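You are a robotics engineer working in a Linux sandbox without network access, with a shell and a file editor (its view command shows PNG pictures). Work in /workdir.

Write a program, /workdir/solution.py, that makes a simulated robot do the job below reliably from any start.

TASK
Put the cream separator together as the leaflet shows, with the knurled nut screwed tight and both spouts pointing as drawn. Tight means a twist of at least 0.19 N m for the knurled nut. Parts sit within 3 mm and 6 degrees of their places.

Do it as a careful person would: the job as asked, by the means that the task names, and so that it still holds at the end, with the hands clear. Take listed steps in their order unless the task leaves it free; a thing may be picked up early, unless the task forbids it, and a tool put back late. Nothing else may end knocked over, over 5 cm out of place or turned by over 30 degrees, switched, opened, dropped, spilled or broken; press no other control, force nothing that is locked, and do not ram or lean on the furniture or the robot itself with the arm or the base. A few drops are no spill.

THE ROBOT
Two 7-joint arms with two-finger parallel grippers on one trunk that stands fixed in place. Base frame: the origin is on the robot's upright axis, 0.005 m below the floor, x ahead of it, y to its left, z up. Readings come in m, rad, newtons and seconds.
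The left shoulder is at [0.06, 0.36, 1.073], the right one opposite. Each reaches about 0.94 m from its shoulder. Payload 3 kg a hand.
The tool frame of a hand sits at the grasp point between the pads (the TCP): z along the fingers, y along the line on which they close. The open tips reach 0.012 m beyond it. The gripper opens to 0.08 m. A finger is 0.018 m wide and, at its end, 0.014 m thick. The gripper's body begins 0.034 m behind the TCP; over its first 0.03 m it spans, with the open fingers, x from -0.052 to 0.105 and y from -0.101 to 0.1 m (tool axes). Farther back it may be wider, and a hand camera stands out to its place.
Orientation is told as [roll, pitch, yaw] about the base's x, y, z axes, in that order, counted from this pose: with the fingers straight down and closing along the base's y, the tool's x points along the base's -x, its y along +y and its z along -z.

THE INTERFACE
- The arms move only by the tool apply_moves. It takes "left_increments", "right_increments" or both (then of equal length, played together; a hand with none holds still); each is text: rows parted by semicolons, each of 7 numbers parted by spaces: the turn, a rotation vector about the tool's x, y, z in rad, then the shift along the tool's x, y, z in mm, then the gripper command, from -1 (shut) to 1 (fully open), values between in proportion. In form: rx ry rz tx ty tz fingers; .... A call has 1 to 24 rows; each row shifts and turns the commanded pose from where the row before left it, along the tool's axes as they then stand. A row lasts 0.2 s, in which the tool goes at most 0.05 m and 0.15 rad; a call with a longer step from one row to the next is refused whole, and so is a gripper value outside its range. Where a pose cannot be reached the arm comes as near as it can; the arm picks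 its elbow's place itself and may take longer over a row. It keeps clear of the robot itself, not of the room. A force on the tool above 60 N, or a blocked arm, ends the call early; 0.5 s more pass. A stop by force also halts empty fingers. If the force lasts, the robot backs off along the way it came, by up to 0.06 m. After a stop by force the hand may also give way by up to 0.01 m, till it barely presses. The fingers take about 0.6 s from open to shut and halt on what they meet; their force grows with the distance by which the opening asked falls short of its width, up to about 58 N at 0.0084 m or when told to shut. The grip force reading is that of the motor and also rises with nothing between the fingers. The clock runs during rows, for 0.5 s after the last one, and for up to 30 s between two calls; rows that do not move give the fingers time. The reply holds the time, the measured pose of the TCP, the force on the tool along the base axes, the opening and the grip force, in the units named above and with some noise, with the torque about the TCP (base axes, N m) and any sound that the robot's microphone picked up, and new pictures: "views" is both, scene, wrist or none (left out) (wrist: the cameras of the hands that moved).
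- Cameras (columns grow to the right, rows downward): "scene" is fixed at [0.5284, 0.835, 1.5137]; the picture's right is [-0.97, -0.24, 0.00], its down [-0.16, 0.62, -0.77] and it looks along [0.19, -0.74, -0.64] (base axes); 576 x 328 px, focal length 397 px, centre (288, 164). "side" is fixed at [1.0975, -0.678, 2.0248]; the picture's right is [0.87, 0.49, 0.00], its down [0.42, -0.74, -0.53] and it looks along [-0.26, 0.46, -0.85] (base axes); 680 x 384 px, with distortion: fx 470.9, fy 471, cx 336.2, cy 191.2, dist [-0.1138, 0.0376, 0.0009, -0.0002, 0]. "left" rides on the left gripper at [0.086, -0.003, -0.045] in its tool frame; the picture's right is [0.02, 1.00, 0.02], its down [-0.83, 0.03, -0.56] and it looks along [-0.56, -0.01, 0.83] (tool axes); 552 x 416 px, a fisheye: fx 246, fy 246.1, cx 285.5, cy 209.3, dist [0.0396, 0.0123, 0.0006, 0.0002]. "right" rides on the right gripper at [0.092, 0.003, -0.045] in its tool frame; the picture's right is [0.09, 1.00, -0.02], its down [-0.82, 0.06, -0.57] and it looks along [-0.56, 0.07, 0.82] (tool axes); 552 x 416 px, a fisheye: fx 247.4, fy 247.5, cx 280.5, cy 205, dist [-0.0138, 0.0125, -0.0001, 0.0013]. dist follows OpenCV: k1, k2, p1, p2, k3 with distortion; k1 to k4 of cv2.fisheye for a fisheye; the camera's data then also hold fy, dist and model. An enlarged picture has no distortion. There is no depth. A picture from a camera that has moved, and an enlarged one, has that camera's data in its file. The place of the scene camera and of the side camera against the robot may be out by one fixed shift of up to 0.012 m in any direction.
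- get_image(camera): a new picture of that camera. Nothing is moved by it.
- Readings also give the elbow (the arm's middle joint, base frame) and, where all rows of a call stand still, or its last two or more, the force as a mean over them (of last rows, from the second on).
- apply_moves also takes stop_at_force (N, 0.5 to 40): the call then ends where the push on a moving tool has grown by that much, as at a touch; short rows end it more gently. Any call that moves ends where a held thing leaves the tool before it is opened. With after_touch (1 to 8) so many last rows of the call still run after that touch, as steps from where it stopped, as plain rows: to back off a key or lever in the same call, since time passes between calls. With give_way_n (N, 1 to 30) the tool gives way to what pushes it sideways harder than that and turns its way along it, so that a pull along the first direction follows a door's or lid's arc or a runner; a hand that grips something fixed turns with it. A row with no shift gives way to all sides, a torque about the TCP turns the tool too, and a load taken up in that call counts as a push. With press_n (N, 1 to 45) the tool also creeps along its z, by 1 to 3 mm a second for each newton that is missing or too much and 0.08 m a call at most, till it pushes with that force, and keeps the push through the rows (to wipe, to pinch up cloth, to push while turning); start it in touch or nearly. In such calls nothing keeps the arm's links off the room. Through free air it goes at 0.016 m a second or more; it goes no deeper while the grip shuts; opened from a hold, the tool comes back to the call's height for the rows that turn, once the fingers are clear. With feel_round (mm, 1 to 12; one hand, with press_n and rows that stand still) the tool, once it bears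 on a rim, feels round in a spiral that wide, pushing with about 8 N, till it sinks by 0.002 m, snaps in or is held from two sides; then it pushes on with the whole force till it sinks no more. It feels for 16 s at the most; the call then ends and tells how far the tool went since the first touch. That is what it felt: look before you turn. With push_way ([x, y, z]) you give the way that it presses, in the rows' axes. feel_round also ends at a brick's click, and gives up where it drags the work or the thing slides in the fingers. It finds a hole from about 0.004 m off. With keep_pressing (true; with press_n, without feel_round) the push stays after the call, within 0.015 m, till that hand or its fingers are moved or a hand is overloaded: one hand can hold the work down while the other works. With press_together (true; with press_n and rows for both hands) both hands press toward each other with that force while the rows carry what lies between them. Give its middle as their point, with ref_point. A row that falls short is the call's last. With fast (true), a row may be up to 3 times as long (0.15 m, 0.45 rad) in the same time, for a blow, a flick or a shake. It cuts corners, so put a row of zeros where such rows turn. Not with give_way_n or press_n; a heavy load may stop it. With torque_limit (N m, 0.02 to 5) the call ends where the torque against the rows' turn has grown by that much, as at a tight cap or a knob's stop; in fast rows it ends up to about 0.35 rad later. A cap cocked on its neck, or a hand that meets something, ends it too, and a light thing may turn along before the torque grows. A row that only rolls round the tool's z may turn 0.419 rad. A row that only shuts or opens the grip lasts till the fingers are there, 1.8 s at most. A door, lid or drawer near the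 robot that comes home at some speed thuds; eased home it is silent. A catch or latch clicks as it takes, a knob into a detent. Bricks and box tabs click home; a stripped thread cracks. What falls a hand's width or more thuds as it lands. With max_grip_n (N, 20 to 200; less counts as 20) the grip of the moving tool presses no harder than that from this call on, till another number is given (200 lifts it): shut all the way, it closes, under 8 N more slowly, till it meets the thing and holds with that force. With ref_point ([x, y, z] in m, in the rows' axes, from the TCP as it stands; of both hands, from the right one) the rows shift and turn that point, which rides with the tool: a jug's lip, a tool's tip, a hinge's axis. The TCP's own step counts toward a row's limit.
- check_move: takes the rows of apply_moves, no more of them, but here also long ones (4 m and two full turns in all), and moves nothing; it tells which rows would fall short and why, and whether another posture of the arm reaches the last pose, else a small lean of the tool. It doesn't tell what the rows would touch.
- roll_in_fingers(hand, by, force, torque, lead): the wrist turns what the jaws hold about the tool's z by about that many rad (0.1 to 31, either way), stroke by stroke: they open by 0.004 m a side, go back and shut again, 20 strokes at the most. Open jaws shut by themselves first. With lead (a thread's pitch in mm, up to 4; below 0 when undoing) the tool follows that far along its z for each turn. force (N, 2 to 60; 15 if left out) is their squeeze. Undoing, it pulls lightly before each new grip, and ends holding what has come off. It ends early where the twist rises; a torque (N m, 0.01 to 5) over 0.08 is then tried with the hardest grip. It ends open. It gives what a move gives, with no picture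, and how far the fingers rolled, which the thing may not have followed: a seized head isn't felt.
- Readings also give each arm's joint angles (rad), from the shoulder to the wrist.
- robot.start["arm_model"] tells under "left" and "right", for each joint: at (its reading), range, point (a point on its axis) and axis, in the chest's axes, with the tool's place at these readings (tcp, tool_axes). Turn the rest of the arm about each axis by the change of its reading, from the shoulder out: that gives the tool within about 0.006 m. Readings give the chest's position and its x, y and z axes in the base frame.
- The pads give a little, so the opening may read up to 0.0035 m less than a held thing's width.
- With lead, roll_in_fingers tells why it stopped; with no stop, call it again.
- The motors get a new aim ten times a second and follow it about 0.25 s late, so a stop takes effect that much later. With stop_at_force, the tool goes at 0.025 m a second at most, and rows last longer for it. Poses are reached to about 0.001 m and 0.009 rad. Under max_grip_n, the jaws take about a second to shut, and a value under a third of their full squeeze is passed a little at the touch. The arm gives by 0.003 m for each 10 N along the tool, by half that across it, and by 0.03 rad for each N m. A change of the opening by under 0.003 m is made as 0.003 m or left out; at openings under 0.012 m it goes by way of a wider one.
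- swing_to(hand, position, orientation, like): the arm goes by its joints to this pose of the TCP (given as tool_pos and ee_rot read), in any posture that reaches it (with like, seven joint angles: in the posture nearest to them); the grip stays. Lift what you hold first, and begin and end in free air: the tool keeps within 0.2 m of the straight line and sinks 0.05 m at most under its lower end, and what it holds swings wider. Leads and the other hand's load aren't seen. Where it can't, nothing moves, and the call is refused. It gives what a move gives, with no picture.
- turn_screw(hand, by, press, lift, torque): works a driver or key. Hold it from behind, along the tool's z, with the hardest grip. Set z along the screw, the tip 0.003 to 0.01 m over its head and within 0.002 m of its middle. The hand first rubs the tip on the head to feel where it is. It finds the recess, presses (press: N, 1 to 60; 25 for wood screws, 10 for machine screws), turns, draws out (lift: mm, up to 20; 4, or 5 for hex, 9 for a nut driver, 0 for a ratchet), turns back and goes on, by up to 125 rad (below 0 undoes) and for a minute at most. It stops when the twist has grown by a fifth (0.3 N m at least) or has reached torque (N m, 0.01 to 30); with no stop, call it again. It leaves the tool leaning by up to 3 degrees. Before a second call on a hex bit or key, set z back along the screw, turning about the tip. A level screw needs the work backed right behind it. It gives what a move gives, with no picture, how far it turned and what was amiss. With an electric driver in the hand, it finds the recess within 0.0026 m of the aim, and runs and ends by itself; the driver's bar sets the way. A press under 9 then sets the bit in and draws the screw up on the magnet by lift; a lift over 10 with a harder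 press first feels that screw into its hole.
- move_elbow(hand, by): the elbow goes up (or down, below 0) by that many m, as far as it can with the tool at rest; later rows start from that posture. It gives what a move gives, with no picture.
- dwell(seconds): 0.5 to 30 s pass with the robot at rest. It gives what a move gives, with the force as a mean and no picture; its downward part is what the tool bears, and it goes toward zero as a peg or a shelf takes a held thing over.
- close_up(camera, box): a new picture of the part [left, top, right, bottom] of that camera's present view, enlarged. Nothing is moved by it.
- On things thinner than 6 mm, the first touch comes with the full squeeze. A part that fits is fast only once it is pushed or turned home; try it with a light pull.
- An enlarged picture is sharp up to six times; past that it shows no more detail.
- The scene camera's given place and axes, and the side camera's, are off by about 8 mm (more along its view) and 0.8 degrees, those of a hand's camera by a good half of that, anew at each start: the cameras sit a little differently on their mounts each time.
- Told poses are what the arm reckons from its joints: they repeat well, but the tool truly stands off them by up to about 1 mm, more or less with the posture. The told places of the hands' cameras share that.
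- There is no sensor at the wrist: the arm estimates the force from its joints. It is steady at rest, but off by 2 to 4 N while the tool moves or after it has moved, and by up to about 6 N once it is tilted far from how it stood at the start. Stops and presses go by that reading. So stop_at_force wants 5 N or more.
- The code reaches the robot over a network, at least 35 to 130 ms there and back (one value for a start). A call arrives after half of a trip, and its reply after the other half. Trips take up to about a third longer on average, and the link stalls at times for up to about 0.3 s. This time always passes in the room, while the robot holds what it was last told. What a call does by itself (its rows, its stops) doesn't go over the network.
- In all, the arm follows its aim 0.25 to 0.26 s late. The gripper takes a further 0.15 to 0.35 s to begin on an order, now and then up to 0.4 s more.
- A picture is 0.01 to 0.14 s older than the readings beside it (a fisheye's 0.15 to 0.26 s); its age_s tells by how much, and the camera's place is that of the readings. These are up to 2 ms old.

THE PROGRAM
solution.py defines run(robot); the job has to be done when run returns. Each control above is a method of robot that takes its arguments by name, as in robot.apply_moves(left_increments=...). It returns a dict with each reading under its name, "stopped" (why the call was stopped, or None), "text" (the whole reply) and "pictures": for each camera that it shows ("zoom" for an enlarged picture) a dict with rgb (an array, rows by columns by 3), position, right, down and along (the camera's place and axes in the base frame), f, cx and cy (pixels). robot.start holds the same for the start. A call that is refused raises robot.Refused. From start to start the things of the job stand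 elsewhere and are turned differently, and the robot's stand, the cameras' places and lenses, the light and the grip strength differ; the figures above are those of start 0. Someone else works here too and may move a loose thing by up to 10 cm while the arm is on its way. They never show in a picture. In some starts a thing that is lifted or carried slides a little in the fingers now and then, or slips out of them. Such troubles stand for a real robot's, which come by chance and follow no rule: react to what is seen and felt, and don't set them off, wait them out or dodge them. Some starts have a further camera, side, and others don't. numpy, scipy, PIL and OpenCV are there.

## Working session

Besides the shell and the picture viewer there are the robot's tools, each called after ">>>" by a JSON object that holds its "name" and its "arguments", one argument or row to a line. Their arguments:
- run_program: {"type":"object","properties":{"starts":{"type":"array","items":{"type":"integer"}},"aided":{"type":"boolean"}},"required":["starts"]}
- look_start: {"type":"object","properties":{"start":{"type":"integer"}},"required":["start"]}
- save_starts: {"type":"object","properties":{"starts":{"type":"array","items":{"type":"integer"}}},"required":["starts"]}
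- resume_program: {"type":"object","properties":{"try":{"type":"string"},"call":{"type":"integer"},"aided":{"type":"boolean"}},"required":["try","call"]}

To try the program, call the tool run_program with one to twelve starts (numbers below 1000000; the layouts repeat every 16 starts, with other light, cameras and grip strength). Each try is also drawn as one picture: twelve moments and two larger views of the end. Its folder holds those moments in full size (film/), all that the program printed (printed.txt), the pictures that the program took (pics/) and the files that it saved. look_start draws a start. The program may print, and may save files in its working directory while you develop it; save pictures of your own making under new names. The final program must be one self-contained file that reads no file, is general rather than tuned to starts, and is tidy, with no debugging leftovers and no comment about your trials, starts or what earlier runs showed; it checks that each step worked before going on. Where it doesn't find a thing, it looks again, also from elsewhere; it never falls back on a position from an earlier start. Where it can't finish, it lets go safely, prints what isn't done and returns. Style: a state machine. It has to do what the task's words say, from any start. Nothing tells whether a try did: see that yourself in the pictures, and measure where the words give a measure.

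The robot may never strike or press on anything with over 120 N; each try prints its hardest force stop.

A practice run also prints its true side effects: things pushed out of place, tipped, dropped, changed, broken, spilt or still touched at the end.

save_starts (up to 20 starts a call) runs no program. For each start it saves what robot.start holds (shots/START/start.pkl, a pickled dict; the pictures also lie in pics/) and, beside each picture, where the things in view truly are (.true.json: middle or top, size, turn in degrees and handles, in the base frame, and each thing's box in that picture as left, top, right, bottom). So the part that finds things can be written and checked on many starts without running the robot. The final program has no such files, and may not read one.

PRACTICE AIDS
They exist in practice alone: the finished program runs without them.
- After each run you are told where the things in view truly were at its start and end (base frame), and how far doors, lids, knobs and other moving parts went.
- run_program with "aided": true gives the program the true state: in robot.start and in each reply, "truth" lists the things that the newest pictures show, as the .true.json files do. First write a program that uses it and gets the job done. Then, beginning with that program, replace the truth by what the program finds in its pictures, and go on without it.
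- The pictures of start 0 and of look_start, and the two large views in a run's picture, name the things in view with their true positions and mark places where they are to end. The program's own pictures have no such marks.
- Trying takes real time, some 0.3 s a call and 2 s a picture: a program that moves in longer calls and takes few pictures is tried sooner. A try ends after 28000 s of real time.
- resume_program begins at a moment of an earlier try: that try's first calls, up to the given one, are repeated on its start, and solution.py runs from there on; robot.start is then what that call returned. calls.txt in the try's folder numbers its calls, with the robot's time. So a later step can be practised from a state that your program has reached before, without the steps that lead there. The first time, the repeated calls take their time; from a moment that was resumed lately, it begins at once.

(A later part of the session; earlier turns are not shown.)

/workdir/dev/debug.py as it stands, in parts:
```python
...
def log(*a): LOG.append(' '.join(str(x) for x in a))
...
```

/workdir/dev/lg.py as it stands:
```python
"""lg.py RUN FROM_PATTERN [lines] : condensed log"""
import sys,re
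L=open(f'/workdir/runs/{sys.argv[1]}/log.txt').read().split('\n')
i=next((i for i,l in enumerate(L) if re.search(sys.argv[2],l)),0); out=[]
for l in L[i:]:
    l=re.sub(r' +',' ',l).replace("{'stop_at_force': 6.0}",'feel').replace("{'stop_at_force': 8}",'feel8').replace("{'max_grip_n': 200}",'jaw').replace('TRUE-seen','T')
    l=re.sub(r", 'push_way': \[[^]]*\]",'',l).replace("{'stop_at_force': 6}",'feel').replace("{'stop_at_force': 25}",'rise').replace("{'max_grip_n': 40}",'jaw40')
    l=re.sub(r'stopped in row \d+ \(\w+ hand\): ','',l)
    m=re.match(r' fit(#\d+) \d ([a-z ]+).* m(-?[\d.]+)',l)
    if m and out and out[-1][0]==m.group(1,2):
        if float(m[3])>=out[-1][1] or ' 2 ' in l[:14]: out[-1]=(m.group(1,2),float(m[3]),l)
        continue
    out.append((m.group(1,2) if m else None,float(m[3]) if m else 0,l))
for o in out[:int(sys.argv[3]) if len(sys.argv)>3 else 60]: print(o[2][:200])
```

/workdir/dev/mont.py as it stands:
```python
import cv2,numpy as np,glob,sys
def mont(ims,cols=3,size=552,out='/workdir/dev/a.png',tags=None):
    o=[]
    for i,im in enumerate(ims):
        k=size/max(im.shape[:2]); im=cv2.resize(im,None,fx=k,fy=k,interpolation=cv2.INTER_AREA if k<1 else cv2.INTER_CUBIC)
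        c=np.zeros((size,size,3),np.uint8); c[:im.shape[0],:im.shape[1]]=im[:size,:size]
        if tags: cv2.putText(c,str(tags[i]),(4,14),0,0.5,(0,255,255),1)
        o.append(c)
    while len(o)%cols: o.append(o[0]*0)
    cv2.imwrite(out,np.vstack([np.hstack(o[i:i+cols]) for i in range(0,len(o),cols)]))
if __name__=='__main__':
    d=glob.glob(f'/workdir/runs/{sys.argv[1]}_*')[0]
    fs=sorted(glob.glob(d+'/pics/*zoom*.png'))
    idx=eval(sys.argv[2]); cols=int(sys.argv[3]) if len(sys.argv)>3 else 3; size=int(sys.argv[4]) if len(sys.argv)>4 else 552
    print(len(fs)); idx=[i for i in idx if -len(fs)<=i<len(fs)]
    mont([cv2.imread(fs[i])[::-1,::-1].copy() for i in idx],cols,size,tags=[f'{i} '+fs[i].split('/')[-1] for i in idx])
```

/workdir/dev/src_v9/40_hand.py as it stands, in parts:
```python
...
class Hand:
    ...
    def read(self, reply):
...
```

>>> {"name": "run_program", "arguments": {
  "starts": [68,69,70,71,72,73,74,75],
  "aided": true
}}

```text
start 68: the program ran to its end; ended at 867 s after 463 calls; force stops 0; side effects: none; picture: runs/065_start68/film.png
truly, at the start (base frame, m): bowl bottom middle [0.802, -0.149, 0.766], turned -74.0 degrees; rubber ring middle [0.659, -0.235, 0.751]; cone disc middle [0.592, -0.162, 0.756], turned -86.0 degrees; cone disc middle [0.59, -0.233, 0.756], turned 134.0 degrees; cone disc middle [0.589, -0.305, 0.756], turned 61.0 degrees; cone disc middle [0.587, -0.376, 0.756], turned 67.0 degrees; top disc middle [0.661, -0.164, 0.763], turned -118.0 degrees; bowl hood middle [0.596, -0.041, 0.754], turned -68.0 degrees; milk spout middle [0.864, -0.318, 0.755], turned -55.0 degrees; cream spout middle [0.645, 0.304, 0.748], turned 57.0 degrees; float chamber middle [0.786, 0.108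, 0.753], turned -65.0 degrees; float middle [0.67, 0.102, 0.745], turned -91.0 degrees; milk tank middle [0.783, 0.289, 0.768], turned -94.0 degrees; tap plug middle [0.659, -0.359, 0.779], turned 159.0 degrees; knurled nut middle [0.647, -0.301, 0.746], turned -72.0 degrees; drying board middle [0.624, -0.27, 0.748], turned -91.0 degrees
truly, at the end (base frame, m): bowl bottom middle [0.724, -0.035, 0.834], turned -101.0 degrees; rubber ring middle [0.725, -0.035, 0.809]; cone disc middle [0.724, -0.035, 0.817], turned -83.0 degrees; cone disc middle [0.724, -0.035, 0.821], turned 127.0 degrees; cone disc middle [0.724, -0.035, 0.825], turned 67.0 degrees; cone disc middle [0.724, -0.035, 0.829], turned 67.0 degrees; top disc middle [0.724, -0.035, 0.84], turned -113.0 degrees; bowl hood middle [0.724, -0.035, 0.834], turned -81.0 degrees; milk spout middle [0.711, -0.006, 0.818], turned 114.0 degrees; cream spout middle [0.706, -0.062, 0.854], turned -124.0 degrees; float chamber middle [0.725, -0.036, 0.888], turned -84.0 degrees; float middle [0.725, -0.036, 0.893], turned -104.0 degrees; milk tank middle [0.724, -0.036, 0.941], turned -115.0 degrees; tap plug middle [0.724, -0.036, 0.947], turned -94.0 degrees; knurled nut middle [0.724, -0.035, 0.864], turned 174.0 degrees
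done 15, real 1272 s

start 69: the program ran to its end; ended at 902 s after 458 calls; force stops 1, the hardest at 66 N; side effects: none; picture: runs/065_start69/film.png
truly, at the start (base frame, m): bowl bottom middle [0.751, -0.285, 0.783], turned -137.0 degrees; rubber ring middle [0.551, -0.433, 0.768]; cone disc middle [0.496, -0.358, 0.774], turned -102.0 degrees; cone disc middle [0.489, -0.427, 0.774], turned -109.0 degrees; cone disc middle [0.482, -0.496, 0.774], turned -102.0 degrees; cone disc middle [0.475, -0.565, 0.774], turned 77.0 degrees; top disc middle [0.562, -0.364, 0.78], turned -168.0 degrees; bowl hood middle [0.592, -0.056, 0.772], turned -100.0 degrees; milk spout middle [0.66, 0.17, 0.773], turned -125.0 degrees; cream spout middle [0.781, -0.479, 0.766], turned 54.0 degrees; float chamber middle [0.844, 0.001, 0.77], turned -124.0 degrees; float middle [0.695, -0.008, 0.763], turned -90.0 degrees; milk tank middle [0.843, 0.18, 0.785], turned -91.0 degrees; tap plug middle [0.568, -0.562, 0.796], turned 147.0 degrees; knurled nut middle [0.54, -0.514, 0.764], turned -92.0 degrees; drying board middle [0.519, -0.465, 0.766], turned -96.0 degrees
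truly, at the end (base frame, m): bowl bottom middle [0.68, -0.191, 0.85], turned -172.0 degrees; rubber ring middle [0.68, -0.192, 0.825]; cone disc middle [0.68, -0.191, 0.833], turned -112.0 degrees; cone disc middle [0.68, -0.192, 0.837], turned -107.0 degrees; cone disc middle [0.68, -0.192, 0.842], turned -100.0 degrees; cone disc middle [0.649, -0.28, 0.759], turned -158.0 degrees; top disc middle [0.68, -0.191, 0.852], turned 172.0 degrees; bowl hood middle [0.68, -0.191, 0.85], turned -127.0 degrees; milk spout middle [0.672, -0.161, 0.834], turned 105.0 degrees; cream spout middle [0.658, -0.214, 0.869], turned -135.0 degrees; float chamber middle [0.679, -0.193, 0.901], turned -139.0 degrees; float middle [0.679, -0.192, 0.906], turned -107.0 degrees; milk tank middle [0.679, -0.193, 0.953], turned -122.0 degrees; tap plug middle [0.679, -0.193, 0.959], turned -106.0 degrees; knurled nut middle [0.68, -0.191, 0.879], turned -77.0 degrees; drying board middle [0.52, -0.464, 0.766], turned -96.0 degrees
carry: the right arm didn't get there (stopped in row 18 (right hand): the held thing left the tool; the commanded pose is now the measured one)
done 15, real 1435 s

start 70: the program ran to its end; ended at 1084 s after 528 calls; force stops 0; side effects: none; picture: runs/065_start70/film.png
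truly, at the start (base frame, m): bowl bottom middle [0.847, -0.061, 0.783], turned -55.0 degrees; rubber ring middle [0.696, -0.184, 0.768]; cone disc middle [0.616, -0.129, 0.774], turned 1.0 degrees; cone disc middle [0.63, -0.197, 0.774], turned 7.0 degrees; cone disc middle [0.644, -0.265, 0.774], turned -62.0 degrees; cone disc middle [0.658, -0.333, 0.774], turned -27.0 degrees; top disc middle [0.682, -0.116, 0.78], turned -93.0 degrees; bowl hood middle [0.608, -0.019, 0.772], turned -109.0 degrees; milk spout middle [0.617, 0.287, 0.773], turned -104.0 degrees; cream spout middle [0.918, -0.231, 0.765], turned 73.0 degrees; float chamber middle [0.795, 0.184, 0.77], turned -70.0 degrees; float middle [0.6, 0.068, 0.763], turned -88.0 degrees; milk tank middle [0.778, 0.333, 0.785], turned -99.0 degrees; tap plug middle [0.723, -0.32, 0.796], turned -174.0 degrees; knurled nut middle [0.716, -0.255, 0.764], turned -43.0 degrees; drying board middle [0.67, -0.225, 0.766], turned -78.0 degrees
truly, at the end (base frame, m): bowl bottom middle [0.745, -0.003, 0.85], turned -97.0 degrees; rubber ring middle [0.745, -0.002, 0.825]; cone disc middle [0.745, -0.003, 0.832], turned -9.0 degrees; cone disc middle [0.745, -0.003, 0.836], turned 21.0 degrees; cone disc middle [0.745, -0.003, 0.84], turned -39.0 degrees; cone disc middle [0.745, -0.003, 0.844], turned -9.0 degrees; top disc middle [0.745, -0.003, 0.854], turned -99.0 degrees; bowl hood middle [0.746, -0.004, 0.85], turned -115.0 degrees; milk spout middle [0.728, 0.023, 0.834], turned 122.0 degrees; cream spout middle [0.731, -0.032, 0.869], turned -117.0 degrees; float chamber middle [0.745, -0.004, 0.901], turned -87.0 degrees; float middle [0.746, -0.005, 0.906], turned -92.0 degrees; milk tank middle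 [0.744, -0.003, 0.953], turned -120.0 degrees; tap plug middle [0.745, -0.003, 0.959], turned -88.0 degrees; knurled nut middle [0.745, -0.003, 0.879], turned 22.0 degrees
approach: the knurled nut is no longer where it was
approach: the knurled nut is no longer where it was
approach: the knurled nut is no longer where it was
approach: the knurled nut is no longer where it was
done 15, real 1764 s

start 71: the program ran to its end; ended at 1691 s after 799 calls; force stops 0; side effects: none; picture: runs/065_start71/film.png
truly, at the start (base frame, m): bowl bottom middle [0.856, -0.279, 0.773], turned -91.0 degrees; rubber ring middle [0.641, -0.309, 0.757]; cone disc middle [0.606, -0.215, 0.763], turned 157.0 degrees; cone disc middle [0.576, -0.283, 0.763], turned -141.0 degrees; cone disc middle [0.546, -0.35, 0.763], turned -33.0 degrees; cone disc middle [0.515, -0.417, 0.763], turned -132.0 degrees; top disc middle [0.671, -0.244, 0.77], turned -66.0 degrees; bowl hood middle [0.606, -0.052, 0.762], turned -117.0 degrees; milk spout middle [0.783, -0.438, 0.762], turned 112.0 degrees; cream spout middle [0.873, 0.262, 0.755], turned 84.0 degrees; float chamber middle [0.865, 0.061, 0.76], turned -121.0 degrees; float middle [0.669, -0.008, 0.752], turned -122.0 degrees; milk tank middle [0.699, 0.189, 0.775], turned -105.0 degrees; tap plug middle [0.57, -0.43, 0.787], turned -61.0 degrees; knurled nut middle [0.62, -0.386, 0.753], turned 113.0 degrees; drying board middle [0.593, -0.331, 0.755], turned -114.0 degrees
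truly, at the end (base frame, m): bowl bottom middle [0.734, -0.12, 0.844], turned -104.0 degrees; rubber ring middle [0.735, -0.119, 0.818]; cone disc middle [0.735, -0.12, 0.826], turned 163.0 degrees; cone disc middle [0.735, -0.12, 0.83], turned -107.0 degrees; cone disc middle [0.735, -0.12, 0.835], turned -13.0 degrees; cone disc middle [0.735, -0.12, 0.839], turned -133.0 degrees; top disc middle [0.735, -0.12, 0.85], turned -73.0 degrees; bowl hood middle [0.734, -0.121, 0.844], turned -133.0 degrees; milk spout middle [0.727, -0.091, 0.832], turned 104.0 degrees; cream spout middle [0.765, -0.315, 0.755], turned 179.0 degrees; float chamber middle [0.714, -0.472, 0.76], turned 149.0 degrees; float middle [0.734, -0.122, 0.896], turned -136.0 degrees; milk tank middle [0.699, 0.189, 0.775], turned -105.0 degrees; tap plug middle [0.57, -0.43, 0.787], turned -61.0 degrees; knurled nut middle [0.734, -0.12, 0.875], turned -53.0 degrees
approach: the milk spout is no longer where it was
take: the cream spout didn't come up with the hand
approach: the float is no longer where it was
approach: the float is no longer where it was
approach: the float is no longer where it was
approach: the float is no longer where it was
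approach: the float is no longer where it was
approach: the float is no longer where it was
approach: the float is no longer where it was
approach: the float is no longer where it was
approach: the float is no longer where it was
approach: the float is no longer where it was
approach: the float is no longer where it was
check: the float isn't seen on its seat
look_for: the float wasn't found
Not done: the float isn't in its place.
Not done: the milk tank isn't in its place.
Not done: the tap plug isn't in its place.
done 12, real 2106 s

start 72: the program ran to its end; ended at 969 s after 470 calls; force stops 0; side effects: none; picture: runs/065_start72/film.png
truly, at the start (base frame, m): bowl bottom middle [0.854, -0.154, 0.78], turned -122.0 degrees; rubber ring middle [0.672, -0.262, 0.762]; cone disc middle [0.594, -0.181, 0.769], turned 142.0 degrees; cone disc middle [0.594, -0.262, 0.769], turned 126.0 degrees; cone disc middle [0.594, -0.343, 0.769], turned 20.0 degrees; cone disc middle [0.594, -0.424, 0.769], turned -177.0 degrees; top disc middle [0.672, -0.181, 0.776], turned -101.0 degrees; bowl hood middle [0.598, 0.092, 0.767], turned -71.0 degrees; milk spout middle [0.62, 0.316, 0.768], turned -88.0 degrees; cream spout middle [0.89, -0.295, 0.759], turned 79.0 degrees; float chamber middle [0.87, 0.159, 0.764], turned -102.0 degrees; float middle [0.719, 0.136, 0.756], turned -98.0 degrees; milk tank middle [0.847, 0.415, 0.782], turned -69.0 degrees; tap plug middle [0.675, -0.396, 0.795], turned 34.0 degrees; knurled nut middle [0.649, -0.326, 0.757], turned 171.0 degrees; drying board middle [0.633, -0.302, 0.76], turned -90.0 degrees
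truly, at the end (base frame, m): bowl bottom middle [0.725, -0.002, 0.857], turned -101.0 degrees; rubber ring middle [0.724, -0.002, 0.828]; cone disc middle [0.725, -0.002, 0.837], turned 154.0 degrees; cone disc middle [0.725, -0.002, 0.842], turned 124.0 degrees; cone disc middle [0.725, -0.002, 0.847], turned 35.0 degrees; cone disc middle [0.725, -0.002, 0.852], turned -157.0 degrees; top disc middle [0.724, -0.002, 0.864], turned -97.0 degrees; bowl hood middle [0.725, -0.003, 0.857], turned -93.0 degrees; milk spout middle [0.709, 0.03, 0.839], turned 117.0 degrees; cream spout middle [0.707, -0.035, 0.88], turned -120.0 degrees; float chamber middle [0.725, -0.003, 0.918], turned -112.0 degrees; float middle [0.725, -0.004, 0.923], turned -105.0 degrees; milk tank middle [0.724, -0.003, 0.978], turned -99.0 degrees; tap plug middle [0.725, -0.003, 0.985], turned 89.0 degrees; knurled nut middle [0.725, -0.002, 0.891], turned -119.0 degrees
done 15, real 1323 s

start 73: the program ran to its end; ended at 967 s after 511 calls; force stops 0; side effects: none; picture: runs/065_start73/film.png
truly, at the start (base frame, m): bowl bottom middle [0.849, -0.038, 0.774], turned -94.0 degrees; rubber ring middle [0.688, -0.114, 0.758]; cone disc middle [0.613, -0.05, 0.764], turned -71.0 degrees; cone disc middle [0.62, -0.123, 0.764], turned 57.0 degrees; cone disc middle [0.626, -0.196, 0.764], turned 57.0 degrees; cone disc middle [0.633, -0.27, 0.764], turned 153.0 degrees; top disc middle [0.684, -0.043, 0.77], turned -72.0 degrees; bowl hood middle [0.621, 0.169, 0.762], turned -90.0 degrees; milk spout middle [0.834, -0.167, 0.763], turned 152.0 degrees; cream spout middle [0.578, 0.435, 0.755], turned -94.0 degrees; float chamber middle [0.839, 0.165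, 0.76], turned -107.0 degrees; float middle [0.643, 0.307, 0.752], turned -88.0 degrees; milk tank middle [0.765, 0.454, 0.776], turned -83.0 degrees; tap plug middle [0.701, -0.283, 0.788], turned 149.0 degrees; knurled nut middle [0.702, -0.174, 0.753], turned 42.0 degrees; drying board middle [0.658, -0.157, 0.756], turned -85.0 degrees
truly, at the end (base frame, m): bowl bottom middle [0.715, 0.095, 0.845], turned -31.0 degrees; rubber ring middle [0.714, 0.096, 0.818]; cone disc middle [0.715, 0.095, 0.826], turned -76.0 degrees; cone disc middle [0.715, 0.095, 0.831], turned 74.0 degrees; cone disc middle [0.715, 0.095, 0.835], turned 74.0 degrees; cone disc middle [0.715, 0.095, 0.839], turned 164.0 degrees; top disc middle [0.715, 0.095, 0.85], turned -76.0 degrees; bowl hood middle [0.716, 0.095, 0.845], turned -100.0 degrees; milk spout middle [0.692, 0.12, 0.828], turned 132.0 degrees; cream spout middle [0.694, 0.069, 0.865], turned -129.0 degrees; float chamber middle [0.715, 0.095, 0.9], turned -115.0 degrees; float middle [0.715, 0.095, 0.905], turned -111.0 degrees; milk tank middle [0.716, 0.095, 0.955], turned -106.0 degrees; tap plug middle [0.716, 0.095, 0.961], turned 97.0 degrees; knurled nut middle [0.715, 0.095, 0.875], turned 167.0 degrees
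take: the hand met something on its way to the rubber ring
take: the hand met something on its way to the rubber ring
done 15, real 1416 s

start 74: the program ran to its end; ended at 3328 s after 1210 calls; force stops 0; side effects: none; picture: runs/065_start74/film.png
truly, at the start (base frame, m): bowl bottom middle [0.915, -0.177, 0.773], turned -136.0 degrees; rubber ring middle [0.702, -0.376, 0.756]; cone disc middle [0.618, -0.307, 0.763], turned -9.0 degrees; cone disc middle [0.626, -0.386, 0.763], turned 75.0 degrees; cone disc middle [0.634, -0.465, 0.763], turned 6.0 degrees; cone disc middle [0.642, -0.545, 0.763], turned 176.0 degrees; top disc middle [0.694, -0.299, 0.77], turned -160.0 degrees; bowl hood middle [0.636, -0.084, 0.761], turned -53.0 degrees; milk spout middle [0.834, -0.348, 0.762], turned -62.0 degrees; cream spout middle [0.665, 0.21, 0.753], turned 50.0 degrees; float chamber middle [0.857, 0.061, 0.758], turned -98.0 degrees; float middle [0.648, 0.007, 0.75], turned -95.0 degrees; milk tank middle [0.839, 0.226, 0.776], turned -80.0 degrees; tap plug middle [0.71, -0.559, 0.788], turned -43.0 degrees; knurled nut middle [0.692, -0.468, 0.751], turned -115.0 degrees; drying board middle [0.668, -0.422, 0.754], turned -84.0 degrees
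truly, at the end (base frame, m): 
carry: the left arm didn't get there (stopped in row 9 (left hand): the held thing left the tool; the commanded pose is now the measured one)
draw_near: the float chamber can't be reached
look_for: the float chamber wasn't found
look_for: the float chamber wasn't found
look_for: the float chamber wasn't found
look_for: the float chamber wasn't found
look_for: the float chamber wasn't found
look_for: the float chamber wasn't found
look_for: the float chamber wasn't found
look_for: the float chamber wasn't found
look_for: the float chamber wasn't found
look_for: the float chamber wasn't found
look_for: the float chamber wasn't found
Not done: the float chamber isn't in its place.
Not done: the float isn't in its place.
Not done: the milk tank isn't in its place.
Not done: the tap plug isn't in its place.
done 11, real 3409 s

start 75: the program ran to its end; ended at 905 s after 473 calls; force stops 0; side effects: none; picture: runs/065_start75/film.png
truly, at the start (base frame, m): bowl bottom middle [0.583, 0.009, 0.788], turned -79.0 degrees; rubber ring middle [0.696, -0.185, 0.771]; cone disc middle [0.605, -0.123, 0.778], turned 12.0 degrees; cone disc middle [0.621, -0.2, 0.778], turned -150.0 degrees; cone disc middle [0.638, -0.278, 0.778], turned -97.0 degrees; cone disc middle [0.654, -0.355, 0.778], turned -159.0 degrees; top disc middle [0.679, -0.107, 0.784], turned -101.0 degrees; bowl hood middle [0.856, -0.012, 0.775], turned -116.0 degrees; milk spout middle [0.906, -0.162, 0.777], turned 70.0 degrees; cream spout middle [0.59, 0.382, 0.768], turned -55.0 degrees; float chamber middle [0.781, 0.198, 0.773], turned -78.0 degrees; float middle [0.576, 0.116, 0.765], turned -118.0 degrees; milk tank middle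 [0.787, 0.418, 0.79], turned -61.0 degrees; tap plug middle [0.72, -0.361, 0.803], turned -67.0 degrees; knurled nut middle [0.711, -0.277, 0.766], turned -138.0 degrees; drying board middle [0.667, -0.231, 0.769], turned -78.0 degrees
truly, at the end (base frame, m): bowl bottom middle [0.708, 0.036, 0.864], turned -34.0 degrees; rubber ring middle [0.708, 0.036, 0.835]; cone disc middle [0.708, 0.036, 0.845], turned 14.0 degrees; cone disc middle [0.708, 0.036, 0.849], turned -136.0 degrees; cone disc middle [0.708, 0.036, 0.854], turned -76.0 degrees; cone disc middle [0.708, 0.036, 0.859], turned -127.0 degrees; top disc middle [0.708, 0.036, 0.87], turned -97.0 degrees; bowl hood middle [0.708, 0.036, 0.863], turned -116.0 degrees; milk spout middle [0.687, 0.065, 0.846], turned 125.0 degrees; cream spout middle [0.692, 0.003, 0.886], turned -116.0 degrees; float chamber middle [0.708, 0.035, 0.923], turned -88.0 degrees; float middle [0.708, 0.035, 0.929], turned -116.0 degrees; milk tank middle [0.707, 0.036, 0.982], turned -87.0 degrees; tap plug middle [0.707, 0.036, 0.989], turned -85.0 degrees; knurled nut middle [0.708, 0.036, 0.897], turned 34.0 degrees
lower: the bowl hood didn't go down onto its seat
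done 15, real 1579 s
```

```bash
cd /workdir/dev; grep -n "PRINT" ../runs/065_start69/log.txt | head; python3 - <<'E'
import re
L=open('/workdir/runs/065_start69/log.txt').read().split('\n')
i=next(i for i,l in enumerate(L) if 'PRINT' in l)
print(L[i-4][:60])
E
python3 lg.py 065_start69 'left the tool' 28; grep -n "60 N\|above" ../runs/065_start69/log.txt | cut -c1-300
```

```text
164:PRINT carry: the right arm didn't get there (stopped in row 18 (right hand): the held thing left the tool; the commanded pose is now the measured one)
      #215  {'max_grip_n': 40} [ 477.  -564.   776.7] F [1.1
 #217 {} [ 664.4 -216. 915.8] F [0.1, -1.4, 0.9] Tz -0.08 o 0.0 26.3 the held thing left the tool; the commanded pose is now the measured one
PRINT carry: the right arm didn't get there (the held thing left the tool; the commanded pose is now the measured one)
@217 t391 r430/325MB recover cone disc right
 #219 rise [ 664.6 -215.8 995.5] F [-0.3, -0.1, 1.4] Tz -0.15 o 0.06 0.1 
@219 t396 r434/325MB look_for cone disc right
 fit#221 1 cone disc [ 680. -191.9 835.5] h40.9 t1.5 m0.85 T [-0.1 0.1 -0.9] yaw -73.0 tilt 1 z [0.834, 0.85]
 fit#223 1 cone disc [ 679.6 -191.6 835.2] h43.0 t1.4 m0.81 T [ 0.4 -0.2 -0.6] yaw -73.0 tilt 1 z [0.834, 0.85]
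 cone disc [ 664.4 -216. 906.3] h42.1 t0.3 m0.85 T [ 15.6 24. -71.6] yaw -73.0 tilt 1 z [0.834, 0.85]
@223 t404 r442/325MB check cone disc right
 fit#225 1 cone disc [ 679.7 -191.7 835.4] h44.3 t1.5 m0.82 T [ 0.3 -0.1 -0.8] yaw -73.0 tilt 1 z [0.834, 0.85]
@225 t407 r444/325MB choose top disc right
 grip top disc right yaw 122 lean 0.00 reach 0.295 room 0.009
@225 t407 r445/325MB approach top disc right
 fit#227 1 top disc [ 562.8 -363.8 767.1] h0.0 t0.0 m0.81 T [ 0.2 -0.2 -0.5] yaw -168.0 tilt 0 z [0.766, 0.793]
 fit#229 2 top disc [ 563. -363.9 767. ] h0.0 t0.0 m0.61 T [ 0. -0.1 -0.3] yaw -168.0 tilt 0 z [0.766, 0.793]
@229 t414 r452/325MB take top disc right
 #232 feel8 [ 563.1 -363.8 795.4] F [1.7, -0.6, 2.8] Tz -0.07 o 0.042 0.2 
 #233 jaw40 [ 562.9 -363.9 795.1] F [1.8, -0.5, 2.6] Tz -0.05 o 0.0234 33.9 
 #234 rise [ 562.6 -363.8 825.7] F [1.3, -0.4, 0.4] Tz -0.08 o 0.0234 34.5 
@234 t423 r459/325MB carry top disc right
@235 t426 r462/325MB line_up top disc right
 fit#236 1 top disc [ 679.3 -190.1 905.6] h14.9 t0.3 m0.80 T [-0.3 -0.8 0. ] yaw -153.0 tilt 0 z [0.905, 0.932]
 fit#237 1 bowl bottom [ 680. -191.2 815.8] h-24.9 t0.0 m0.70 T [0. 0.2 0. ] yaw -157.0 tilt 0 z [0.815, 0.884]
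 in hand: shift [-0.4 -0.1 -0.3] turn [ 0.1 -0.2 0.3]
@237 t426 r466/325MB lower top disc right
 #243 feel [ 680.4 -191.4 868.1] F [0.8, 0.0, 2.7] Tz -0.1 o 0.0234 34.1 touch
@243 t437 r483/325MB let_go top disc right
 #244 jaw [ 679.7 -191.6 867.6] F [1.1, -0.7, 3.1] Tz -0.01 o 0.0374 0.1 
9:    fit#26 1 leaflet's view from above [ 895.3 -247.1  788. ] h-12.3 t59.7 m0.80 
```

```bash
cd /workdir/dev; python3 lg.py 065_start71 'choose milk spout' 110 | cut -c1-170
```

```text
@303 t571 r1016/324MB choose milk spout right
 grip milk spout right yaw -47 lean 0.00 reach 0.021 room 0.078
@303 t571 r1018/324MB approach milk spout right
 fit#305 1 milk spout [ 796. -470.2 737.1] h112.0 t0.0 m0.80 T [-0.6 1.4 -0.6] yaw 112.0 tilt 0 z [0.737, 0.788]
 fit#307 1 milk spout [ 788.9 -478.4 737.4] h106.3 t0.0 m0.07 T [ 1.6 86.6 -0.9] yaw 112.0 tilt 0 z [0.737, 0.788]
PRINT approach: the milk spout is no longer where it was
@307 t582 r1026/324MB recover milk spout right
 #309 rise [ 834.6 -433.8 900.1] F [1.3, -2.0, -1.3] Tz 0.11 o 0.0248 0.1 
@309 t587 r1029/324MB look_for milk spout right
 locate#315 1 first 0.81 milk spout [ 790.6 -392.9 736.8] h111.8 t0.0 m0.80 T [-0.2 1.1 -0.3] yaw 112.0 tilt 0 z [0.737, 0.788]
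 milk spout [ 790.6 -392.9 736.8] h111.8 t0.0 m0.80 T [-0.2 1.1 -0.3] yaw 112.0 tilt 0 z [0.737, 0.788]
@315 t598 r1040/324MB choose milk spout right
 grip milk spout right yaw 118 lean 0.00 reach 0.021 room 0.057
@315 t598 r1042/324MB approach milk spout right
 fit#318 1 milk spout [ 790.6 -392.9 736.9] h112.5 t0.0 m0.73 T [-0.2 1.1 -0.5] yaw 112.0 tilt 0 z [0.737, 0.788]
 fit#320 2 milk spout [ 790.6 -393. 736.7] h118.6 t0.0 m0.66 T [-0.1 1.2 -0.3] yaw 112.0 tilt 0 z [0.737, 0.788]
@320 t611 r1052/324MB take milk spout right
 #324 feel8 [ 833.2 -363.2 789.6] F [0.6, -1.8, 1.3] Tz -0.13 o 0.0238 0.0 
 #325 jaw [ 833.3 -363.2 789.7] F [0.4, -1.8, 1.3] Tz -0.14 o 0.0065 32.3 
 #326 rise [ 833.8 -363.3 819.2] F [1.0, -0.8, -3.0] Tz -0.12 o 0.0065 32.3 
@326 t620 r1058/324MB carry milk spout right
@327 t623 r1062/324MB line_up milk spout right
 fit#328 1 milk spout [ 733.2 -122.1 904.8] h109.1 t0.7 m0.74 T [0.5 0.5 0.8] yaw 102.0 tilt 1 z [0.905, 0.957]
 fit#328 1 base [ 734.9 -120.1 736.7] h0.0 t0.0 m0.64 
 in hand: shift [ 0.8 0.1 -0.2] turn [-0.5 0.1 -2.2]
@328 t623 r1064/324MB lower milk spout right
 #334 feel [ 784.3 -100.2 854.7] F [-0.2, -2.1, 2.2] Tz 0.19 o 0.0065 31.6 
@334 t635 r1077/324MB let_go milk spout right
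 #335 jaw [ 783.9 -100.5 853.1] F [1.0, -2.1, 1.4] Tz 0.04 o 0.0122 0.0 
 #336 rise [ 783.7 -100.1 902.9] F [0.6, -1.9, -1.5] Tz -0.02 o 0.0122 0.1 
@336 t639 r1079/324MB check milk spout right
 fit#338 1 milk spout [ 736.1 -120.4 801.8] h99.5 t0.1 m0.76 T [-0.9 1.5 -0.3] yaw 99.0 tilt 0 z [0.802, 0.853]
 fit#340 2 milk spout [ 735.9 -119.6 801.5] h99.3 t0.4 m0.75 T [-0.7 1. -0.3] yaw 99.0 tilt 0 z [0.802, 0.853]
 fit#342 1 milk spout [ 735.9 -120.1 802. ] h99.1 t0.1 m0.79 T [-0.6 1.3 -0.4] yaw 99.0 tilt 0 z [0.802, 0.853]
@342 t650 r1094/346MB choose milk spout right
 grip milk spout right yaw 43 lean 0.30 reach 0.029 room 0.006
@342 t650 r1097/346MB approach milk spout right
 fit#344 1 milk spout [ 736. -119.7 802. ] h99.2 t0.3 m0.74 T [-0.8 1. -0.7] yaw 99.0 tilt 0 z [0.802, 0.853]
 fit#346 2 milk spout [ 736. -119.6 801.9] h96.5 t0.3 m0.67 T [-0.8 0.9 -0.7] yaw 99.0 tilt 0 z [0.802, 0.853]
@346 t660 r1105/346MB take milk spout right
 #349 feel8 [ 772.1 -162.7 853.9] F [0.2, -2.1, 0.1] Tz 0.01 o 0.0245 0.0 
 #350 jaw [ 773.7 -164.8 854.7] F [2.2, -4.7, 0.8] Tz -0.13 o 0.0076 32.6 
 #351 rise [ 772.7 -161.8 884.7] F [1.3, -1.0, -3.2] Tz 0.02 o 0.0065 32.1 
@351 t668 r1111/346MB carry milk spout right
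@352 t670 r1113/346MB line_up milk spout right
 fit#353 1 milk spout [ 734.9 -120.8 902.6] h107.4 t2.0 m0.71 T [-0.6 0.3 1. ] yaw 108.0 tilt 2 z [0.899, 0.957]
 fit#353 1 base [ 734.5 -120.4 736.7] h0.0 t0.0 m0.67 
 in hand: shift [-0.2 -1.3 2.1] turn [ 1.2 1.5 -0.5]
@353 t670 r1115/346MB lower milk spout right
 #355 feel [ 774.5 -155.7 855.6] F [0.1, -1.7, 3.1] Tz -0.08 o 0.0065 31.8 
@355 t677 r1122/346MB let_go milk spout right
 #356 jaw [ 774.1 -155.3 853.6] F [1.0, -1.7, 0.4] Tz -0.03 o 0.0122 0.1 
 #357 rise [ 773.9 -155.8 903. ] F [0.6, -1.8, -1.7] Tz -0.02 o 0.0122 0.0 
@357 t681 r1125/346MB check milk spout right
 fit#359 1 milk spout [ 734.2 -120.7 802.2] h107.2 t0.1 m0.79 T [-0.5 0.9 -0.7] yaw 107.0 tilt 0 z [0.802, 0.853]
@359 t682 r1128/346MB choose cream spout right
 grip cream spout left yaw -144 lean 0.00 reach 0.011 room 0.025
@359 t682 r1130/346MB approach cream spout right
 fit#362 1 cream spout [869.9 228.8 736.5] h84.1 t0.0 m0.80 T [-0.4 0.1 0.9] yaw 84.0 tilt 0 z [0.737, 0.772]
 fit#364 2 cream spout [869.9 228.7 736.4] h84.2 t0.0 m0.79 T [-0.4 0.2 1. ] yaw 84.0 tilt 0 z [0.737, 0.772]
@364 t698 r1143/346MB take cream spout left
 #368 feel8 [839.4 271.4 769. ] F [-0.3, 0.4, 0.8] Tz 0.15 o 0.0238 0.0 
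 #369 jaw [839.2 271.5 768.8] F [-0.3, 0.8, 1.0] Tz 0.16 o 0.0079 31.6 
 #370 rise [839.2 271.6 797.3] F [-0.5, -0.5, -1.1] Tz 0.14 o 0.0 25.5 the held thing left the tool; the commanded pose is now the measured one
PRINT take: the cream spout didn't come up with the hand
@370 t707 r1149/346MB recover cream spout left
 #372 rise [839.2 271.6 877.4] F [0.7, -0.3, -0.4] Tz 0.14 o 0.0241 0.0 
@372 t712 r1153/346MB look_for cream spout left
 locate#378 1 first 0.73 cream spout [869.2 231.1 736.3] h84.7 t0.2 m0.73 T [1. 0.7 1. ] yaw 85.0 tilt 0 z [0.737, 0.772]
 cream spout [869.1 231.2 736.4] h84.8 t0.0 m0.73 T [1. 0.7 0.9] yaw 85.0 tilt 0 z [0.737, 0.772]
@378 t726 r1167/346MB choose cream spout left
 grip cream spout left yaw -144 lean 0.00 reach 0.012 room 0.026
@378 t726 r1170/346MB approach cream spout left
 fit#380 1 cream spout [869.6 231.3 736.8] h84.7 t0.0 m0.81 T [0.5 0.6 0.5] yaw 85.0 tilt 0 z [0.737, 0.772]
 fit#382 2 cream spout [869.5 231.1 736.4] h84.8 t0.0 m0.80 T [0.6 0.8 1. ] yaw 85.0 tilt 0 z [0.737, 0.772]
@382 t736 r1179/346MB take cream spout left
 #385 feel8 [838.8 273.4 768.8] F [-1.7, -0.9, 0.4] Tz 0.24 o 0.0241 0.0 
 #386 jaw [838.8 273.5 768.9] F [-1.7, -0.6, 0.9] Tz 0.24 o 0.0076 32.0 
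 #387 rise [838.8 273.3 798.7] F [-0.1, -0.7, -2.6] Tz 0.17 o 0.0076 32.0 
@387 t743 r1185/346MB carry cream spout left
@388 t748 r1190/346MB line_up cream spout left
 fit#389 1 cream spout [ 733.8 -118.5 904.2] h137.8 t1.2 m0.72 T [0.2 0.5 0.2] yaw 138.0 tilt 1 z [0.903, 0.941]
 fit#389 1 milk spout [ 733.7 -119.1 801.6] h106.0 t0.0 m0.50 T [ 0. -0.7 -0.2] yaw 107.0 tilt 0 z [0.802, 0.853]
 in hand: shift [ 1.1 0.5 -1.6] turn [-1.1 0.4 -1.1]
@389 t748 r1193/346MB lower cream spout left
 #393 feel [ 681.4 -118.5 879. ] F [0.0, -0.5, 3.1] Tz 0.21 o 0.0076 32.1 
@393 t755 r1201/346MB let_go cream spout left
 #394 jaw [ 681.4 -118.7 876.7] F [-0.3, 0.4, 1.6] Tz 0.32 o 0.0126 0.1 
 #395 rise [ 681.5 -117.7 926.3] F [-0.8, -0.4, -1.0] Tz 0.31 o 0.0126 0.0 
@395 t759 r1205/346MB check cream spout left
 fit#397 1 cream spout [ 734. -120.4 847.2] h136.6 t0.0 m0.80 T [ 0.3 -0.3 0.2] yaw 137.0 tilt 0 z [0.847, 0.883]
 fit#399 2 cream spout [ 733.9 -121.2 846.5] h136.6 t0.3 m0.73 T [0.4 0.4 0.9] yaw 137.0 tilt 0 z [0.847, 0.883]
 fit#401 3 cream spout [ 733.8 -121.1 846.6] h136.5 t0.3 m0.71 T [0.5 0.4 0.8] yaw 137.0 tilt 0 z [0.847, 0.883]
@401 t770 r1220/346MB choose cream spout left
 grip cream spout right yaw 6 lean 0.09 reach 0.100 room 0.008
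@401 t770 r1224/346MB approach cream spout left
 fit#405 1 cream spout [ 734.3 -121.9 847.5] h136.4 t0.3 m0.82 T [-0. 1.1 -0. ] yaw 137.0 tilt 0 z [0.847, 0.883]
 fit#407 2 cream spout [ 734.3 -121.8 847.6] h136.4 t0.3 m0.80 T [ 0. 1.1 -0.2] yaw 137.0 tilt 0 z [0.847, 0.883]
@407 t791 r1239/346MB take cream spout right
 #410 feel8 [ 739.7 -174.8 879.9] F [0.8, -1.4, 0.6] Tz -0.04 o 0.0241 0.1 
 #411 jaw [ 739.7 -174.9 880. ] F [0.8, -1.4, 1.0] Tz -0.01 o 0.0079 31.7 
 #412 rise [ 739.4 -174.8 910.1] F [0.5, -1.3, -2.5] Tz -0.12 o 0.0076 31.8 
@412 t799 r1246/346MB carry cream spout right
@413 t802 r1251/346MB line_up cream spout right
 fit#414 1 cream spout [ 734.2 -119.6 905.8] h-135.8 t1.1 m0.70 T [-0.5 0.6 0.2] yaw -134.0 tilt 1 z [0.904, 0.944]
 fit#414 1 milk spout [ 734.5 -120.1 801.6] h106.4 t0.0 m0.69 T [-0.8 0.4 -0.2] yaw 107.0 tilt 0 z [0.802, 0.853]
 in hand: shift [-1. 0.1 -1.1] turn [-1. -0.3 1.9]
@414 t802 r1254/346MB lower cream spout right
 #418 feel [ 786.5 -114.1 879.7] F [0.3, -1.1, 3.6] Tz 0.06 o 0.0076 31.8 
@418 t810 r1264/346MB let_go cream spout right
```

```bash
cd /workdir/dev; python3 lg.py 065_start71 'choose float right|choose float left' 70 | cut -c1-170 | grep -v "rise\|recover"
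```

```text
@445 t858 r1318/346MB choose float left
 grip float left yaw 163 lean 0.45 reach 0.147 room 0.003
@445 t858 r1320/346MB approach float left
 fit#447 1 float [668.8 -8.5 736.9] h0.0 t0.0 m0.53 T [0.2 0.5 0.4] yaw -122.0 tilt 0 z [0.737, 0.766]
 fit#449 1 float [675.6 -2.3 737.4] h0.0 t0.0 m0.12 T [-6.6 -5.7 -0.1] yaw -122.0 tilt 0 z [0.737, 0.766]
PRINT approach: the float is no longer where it was
@451 t874 r1331/346MB look_for float left
 locate#458 1 first 0.59 float [668.6 -8.1 735.9] h-10.6 t0.6 m0.69 T [0.6 0. 1.4] yaw -122.0 tilt 0 z [0.737, 0.766]
 float [668.4 -8. 735.8] h-10.6 t0.0 m0.67 T [0.6 0. 1.4] yaw -122.0 tilt 0 z [0.737, 0.766]
@458 t889 r1344/346MB choose float left
 grip float left yaw 156 lean 0.45 reach 0.149 room 0.002
@458 t889 r1346/346MB approach float left
 fit#460 1 float [669. -8.7 736.8] h-10.6 t0.0 m0.52 T [0. 0.7 0.5] yaw -122.0 tilt 0 z [0.737, 0.766]
 fit#462 1 float [666.7 -3.4 736. ] h-10.6 t0.0 m0.18 T [ 2.3 -4.6 1.2] yaw -122.0 tilt 0 z [0.737, 0.766]
PRINT approach: the float is no longer where it was
@464 t904 r1356/346MB look_for float left
 locate#471 1 first 0.58 float [668.7 -8.4 735.6] h-2.3 t0.7 m0.69 T [0.5 0.4 1.7] yaw -122.0 tilt 0 z [0.737, 0.766]
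 float [668.5 -8.3 735.6] h-2.3 t0.0 m0.65 T [0.5 0.3 1.7] yaw -122.0 tilt 0 z [0.737, 0.766]
@471 t919 r1371/346MB choose float left
 grip float left yaw 156 lean 0.45 reach 0.149 room 0.002
@471 t919 r1373/346MB approach float left
 fit#473 1 float [668.9 -8.7 736.8] h-2.3 t0.0 m0.45 T [0.1 0.7 0.5] yaw -122.0 tilt 0 z [0.737, 0.766]
 fit#475 1 float [669.5 -14.5 736. ] h-2.3 t0.0 m0.09 T [-0.5 6.5 1.3] yaw -122.0 tilt 0 z [0.737, 0.766]
PRINT approach: the float is no longer where it was
@477 t934 r1384/346MB survey float left
 milk tank [698.9 188.8 736.7] h0.0 t0.0 m0.77 T [ 0.1 0.2 -0.1] yaw -105.0 tilt 0 z [0.737, 0.814]
 tap plug [ 642.1 -342.4 746.6] h66.5 t0.0 m0.77 T [-72.1 -87.6 0.1] yaw -61.0 tilt 0 z [0.747, 0.827]
 float [668.9 -8.5 736.7] h0.0 t0.0 m0.71 T [0.1 0.5 0.5] yaw -122.0 tilt 0 z [0.737, 0.766]
@495 t978 r1431/346MB choose float right
 grip float left yaw 163 lean 0.45 reach 0.148 room 0.003
@495 t978 r1432/346MB approach float right
 fit#499 1 float [668.9 -8.3 736.8] h0.0 t0.0 m0.58 T [0.1 0.3 0.4] yaw -122.0 tilt 0 z [0.737, 0.766]
 fit#501 1 float [663.4 -14.8 737.4] h0.0 t0.0 m0.07 T [ 5.6 6.8 -0.1] yaw -122.0 tilt 0 z [0.737, 0.766]
PRINT approach: the float is no longer where it was
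@503 t999 r1447/346MB look_for float left
 locate#510 1 first 0.57 float [668.8 -8.1 735.6] h-10.3 t0.5 m0.67 T [0.3 0. 1.7] yaw -122.0 tilt 0 z [0.737, 0.766]
 float [668.7 -8. 735.6] h-10.3 t0.0 m0.65 T [ 0.3 -0. 1.6] yaw -122.0 tilt 0 z [0.737, 0.766]
@510 t1014 r1462/346MB choose float left
 grip float left yaw 156 lean 0.45 reach 0.149 room 0.002
@510 t1014 r1463/346MB approach float left
 fit#512 1 float [669. -8.6 737. ] h-10.3 t0.0 m0.51 T [0. 0.6 0.3] yaw -122.0 tilt 0 z [0.737, 0.766]
 fit#514 1 float [666.1 -13.6 736.4] h-10.3 t0.0 m0.06 T [2.9 5.6 0.8] yaw -122.0 tilt 0 z [0.737, 0.766]
PRINT approach: the float is no longer where it was
@516 t1030 r1475/346MB look_for float left
 locate#523 1 first 0.57 float [668.6 -8.5 735.6] h-1.1 t0.9 m0.68 T [0.6 0.3 1.7] yaw -122.0 tilt 0 z [0.737, 0.766]
 float [668.4 -8.4 735.5] h-1.1 t0.0 m0.65 T [0.6 0.4 1.7] yaw -122.0 tilt 0 z [0.737, 0.766]
@523 t1046 r1489/346MB choose float left
 grip float right yaw 156 lean 0.15 reach 0.107 room -0.001
@523 t1046 r1490/346MB approach float left
 fit#528 1 float [681.4 -9.7 741.9] h-1.1 t0.0 m0.32 T [-12.4 1.7 -4.6] yaw -122.0 tilt 0 z [0.737, 0.766]
PRINT approach: the float is no longer where it was
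@530 t1066 r1503/346MB survey float right
 locate#553 1 first 0.70 tap plug [ 666. -361.9 756.6] h66.0 t2.6 m0.13 T [-97.4 -69.2 -9.9] yaw -61.0 tilt 0 z [0.747, 0.827]
 locate#557 1 first 0.69 float [669.4 -8.6 736.4] h-0.8 t0.5 m0.74 T [-0.3 0.7 0.8] yaw -122.0 tilt 0 z [0.737, 0.766]
 locate#561 1 first 0.64 tap plug [ 629.3 -414. 783.8] h65.9 t2.4 m0.22 T [-60.3 -14.6 -37.1] yaw -61.0 tilt 0 z [0.747, 0.827]
 locate#565 1 first 0.55 tap plug [ 646.1 -382. 774.6] h65.5 t6.5 m0.19 T [-75.7 -43.4 -27.7] yaw -61.0 tilt 0 z [0.747, 0.827]
 locate#569 1 first 0.53 tap plug [743.7 -47.4 740.2] h140.0 t3.2 m0.19 T [-175.9 -382.3 6.6] yaw -61.0 tilt 0 z [0.747, 0.827]
 locate#573 1 first 0.51 tap plug [ 475.8 -408.8 737.4] h65.8 t3.0 m0.20 T [ 92.2 -20.6 9.4] yaw -61.0 tilt 0 z [0.747, 0.827]
```

```bash
cd /workdir/dev; grep -n "^@\|PRINT" ../runs/065_start71/log.txt | tail -42 | head -32| cut -c1-150; python3 lg.py 065_start71 'take float (left|right)' 30 | cut -c1-170; python3 show.py 065_start71 "[447,449,528]" 3 420
```

```text
481:@581 t1182 r1618/346MB approach float right
483:PRINT approach: the float is no longer where it was
484:@584 t1191 r1625/346MB recover float right
486:@586 t1196 r1628/346MB look_for float right
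489:@592 t1207 r1640/346MB choose float right
491:@592 t1207 r1640/346MB approach float right
493:PRINT approach: the float is no longer where it was
494:@594 t1215 r1646/346MB recover float right
496:@596 t1220 r1649/346MB look_for float right
499:@602 t1230 r1661/346MB choose float right
501:@602 t1230 r1661/346MB approach float right
503:PRINT approach: the float is no longer where it was
504:@604 t1236 r1667/346MB recover float right
506:@606 t1242 r1670/346MB survey float right
515:@645 t1330 r1759/346MB choose float right
517:@645 t1330 r1759/346MB approach float right
520:PRINT approach: the float is no longer where it was
521:@650 t1340 r1767/346MB recover float right
523:@652 t1346 r1770/346MB look_for float right
526:@658 t1357 r1781/346MB choose float right
528:@658 t1357 r1782/346MB approach float right
530:PRINT approach: the float is no longer where it was
531:@660 t1363 r1787/346MB recover float right
533:@662 t1368 r1790/346MB look_for float right
536:@668 t1378 r1800/346MB choose float right
538:@668 t1378 r1800/346MB approach float right
543:@672 t1385 r1807/346MB take float right
547:@677 t1392 r1812/346MB carry float right
548:@678 t1395 r1828/346MB line_up float right
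552:@680 t1395 r1831/346MB lower float right
554:@686 t1405 r1838/346MB let_go float right
557:@688 t1409 r1842/346MB check float right
@672 t1385 r1807/346MB take float right
 #675 feel8 [669.7 -8.5 766.6] F [1.2, -1.2, 1.0] Tz -0.05 o 0.0295 0.0 
 #676 jaw40 [669.6 -8.4 766.6] F [1.2, -1.2, 1.1] Tz -0.05 o 0.0126 32.4 
 #677 rise [669.3 -8. 796.6] F [0.0, -0.3, -2.3] Tz -0.11 o 0.0126 31.9 
@677 t1392 r1812/346MB carry float right
@678 t1395 r1828/346MB line_up float right
 fit#679 1 float [ 734.6 -119.9 946.9] h-13.6 t0.9 m0.52 T [-0.6 1.1 0.4] yaw -137.0 tilt 0 z [0.947, 0.977]
 fit#680 1 float chamber [ 736.9 -118.2 875.9] h-13.6 t0.0 m0.00 T [ -22.9 -353.8 -138.5] yaw 149.0 tilt 180 z [0.737, 0.782]
 in hand: shift [ 0.1 -0.2 -0.4] turn [ 0.5 -0.5 0.3]
@680 t1395 r1831/346MB lower float right
 #686 feel [ 733.8 -121.2 915.6] F [0.3, -1.0, 1.2] Tz 0.08 o 0.0126 32.6 
@686 t1405 r1838/346MB let_go float right
 #687 jaw [ 733.9 -121.2 915.7] F [0.4, -1.1, 1.4] Tz 0.08 o 0.0256 0.1 
 #688 rise [ 733.9 -120.8 965.2] F [1.1, -1.9, -1.4] Tz -0.12 o 0.0256 0.1 
@688 t1409 r1842/346MB check float right
 fit#690 1 float [ 734.6 -123.2 881.6] h-34.7 t0.1 m0.71 T [-0.6 1.3 -0.3] yaw -136.0 tilt 0 z [0.881, 0.911]
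 fit#692 2 float [ 734.2 -120.6 889.6] h-13.6 t0.2 m0.04 T [-0.2 -1.5 -8.3] yaw -136.0 tilt 0 z [0.881, 0.911]
 fit#694 1 float [ 734.2 -123.2 881.4] h-13.1 t0.1 m0.74 T [-0.2 1.3 -0.2] yaw -136.0 tilt 0 z [0.881, 0.911]
PRINT check: the float isn't seen on its seat
@694 t1419 r1852/346MB recover float right
 #696 rise [ 731.8 -146. 1067.2] F [0.0, -1.5, -3.4] Tz -0.04 o 0.0799 0.2 
@696 t1424 r1854/346MB survey float right
 locate#719 1 first 0.48 float [1028.1 -227.7 753.8] h-0.0 t2.9 m0.11 T [-294.1 104.9 127.4] yaw -136.0 tilt 0 z [0.881, 0.911]
 locate#723 1 first 0.38 float [1032.6 -228.3 752.8] h0.0 t0.7 m0.11 T [-298.8 106.3 128.5] yaw -136.0 tilt 0 z [0.881, 0.911]
 tap plug [ 639.7 -348.1 746.6] h67.2 t0.0 m0.78 T [-69.7 -81.9 0.1] yaw -61.0 tilt 0 z [0.747, 0.827]
 milk tank [698.9 188.7 736.7] h0.0 t0.0 m0.77 T [ 0.1 0.3 -0.1] yaw -105.0 tilt 0 z [0.737, 0.814]
@723 t1480 r1909/346MB choose float right
@723 t1480 r1909/346MB look_for float right
 fit#725 1 float [ 733.8 -123. 881.5] h-13.1 t0.2 m0.80 T [ 0.3 1. -0.3] yaw -136.0 tilt 0 z [0.881, 0.911]
 fit#727 1 float [ 733.9 -122. 881.4] h-7.8 t0.2 m0.73 T [ 0.2 -0. -0.1] yaw -136.0 tilt 0 z [0.881, 0.911]
```

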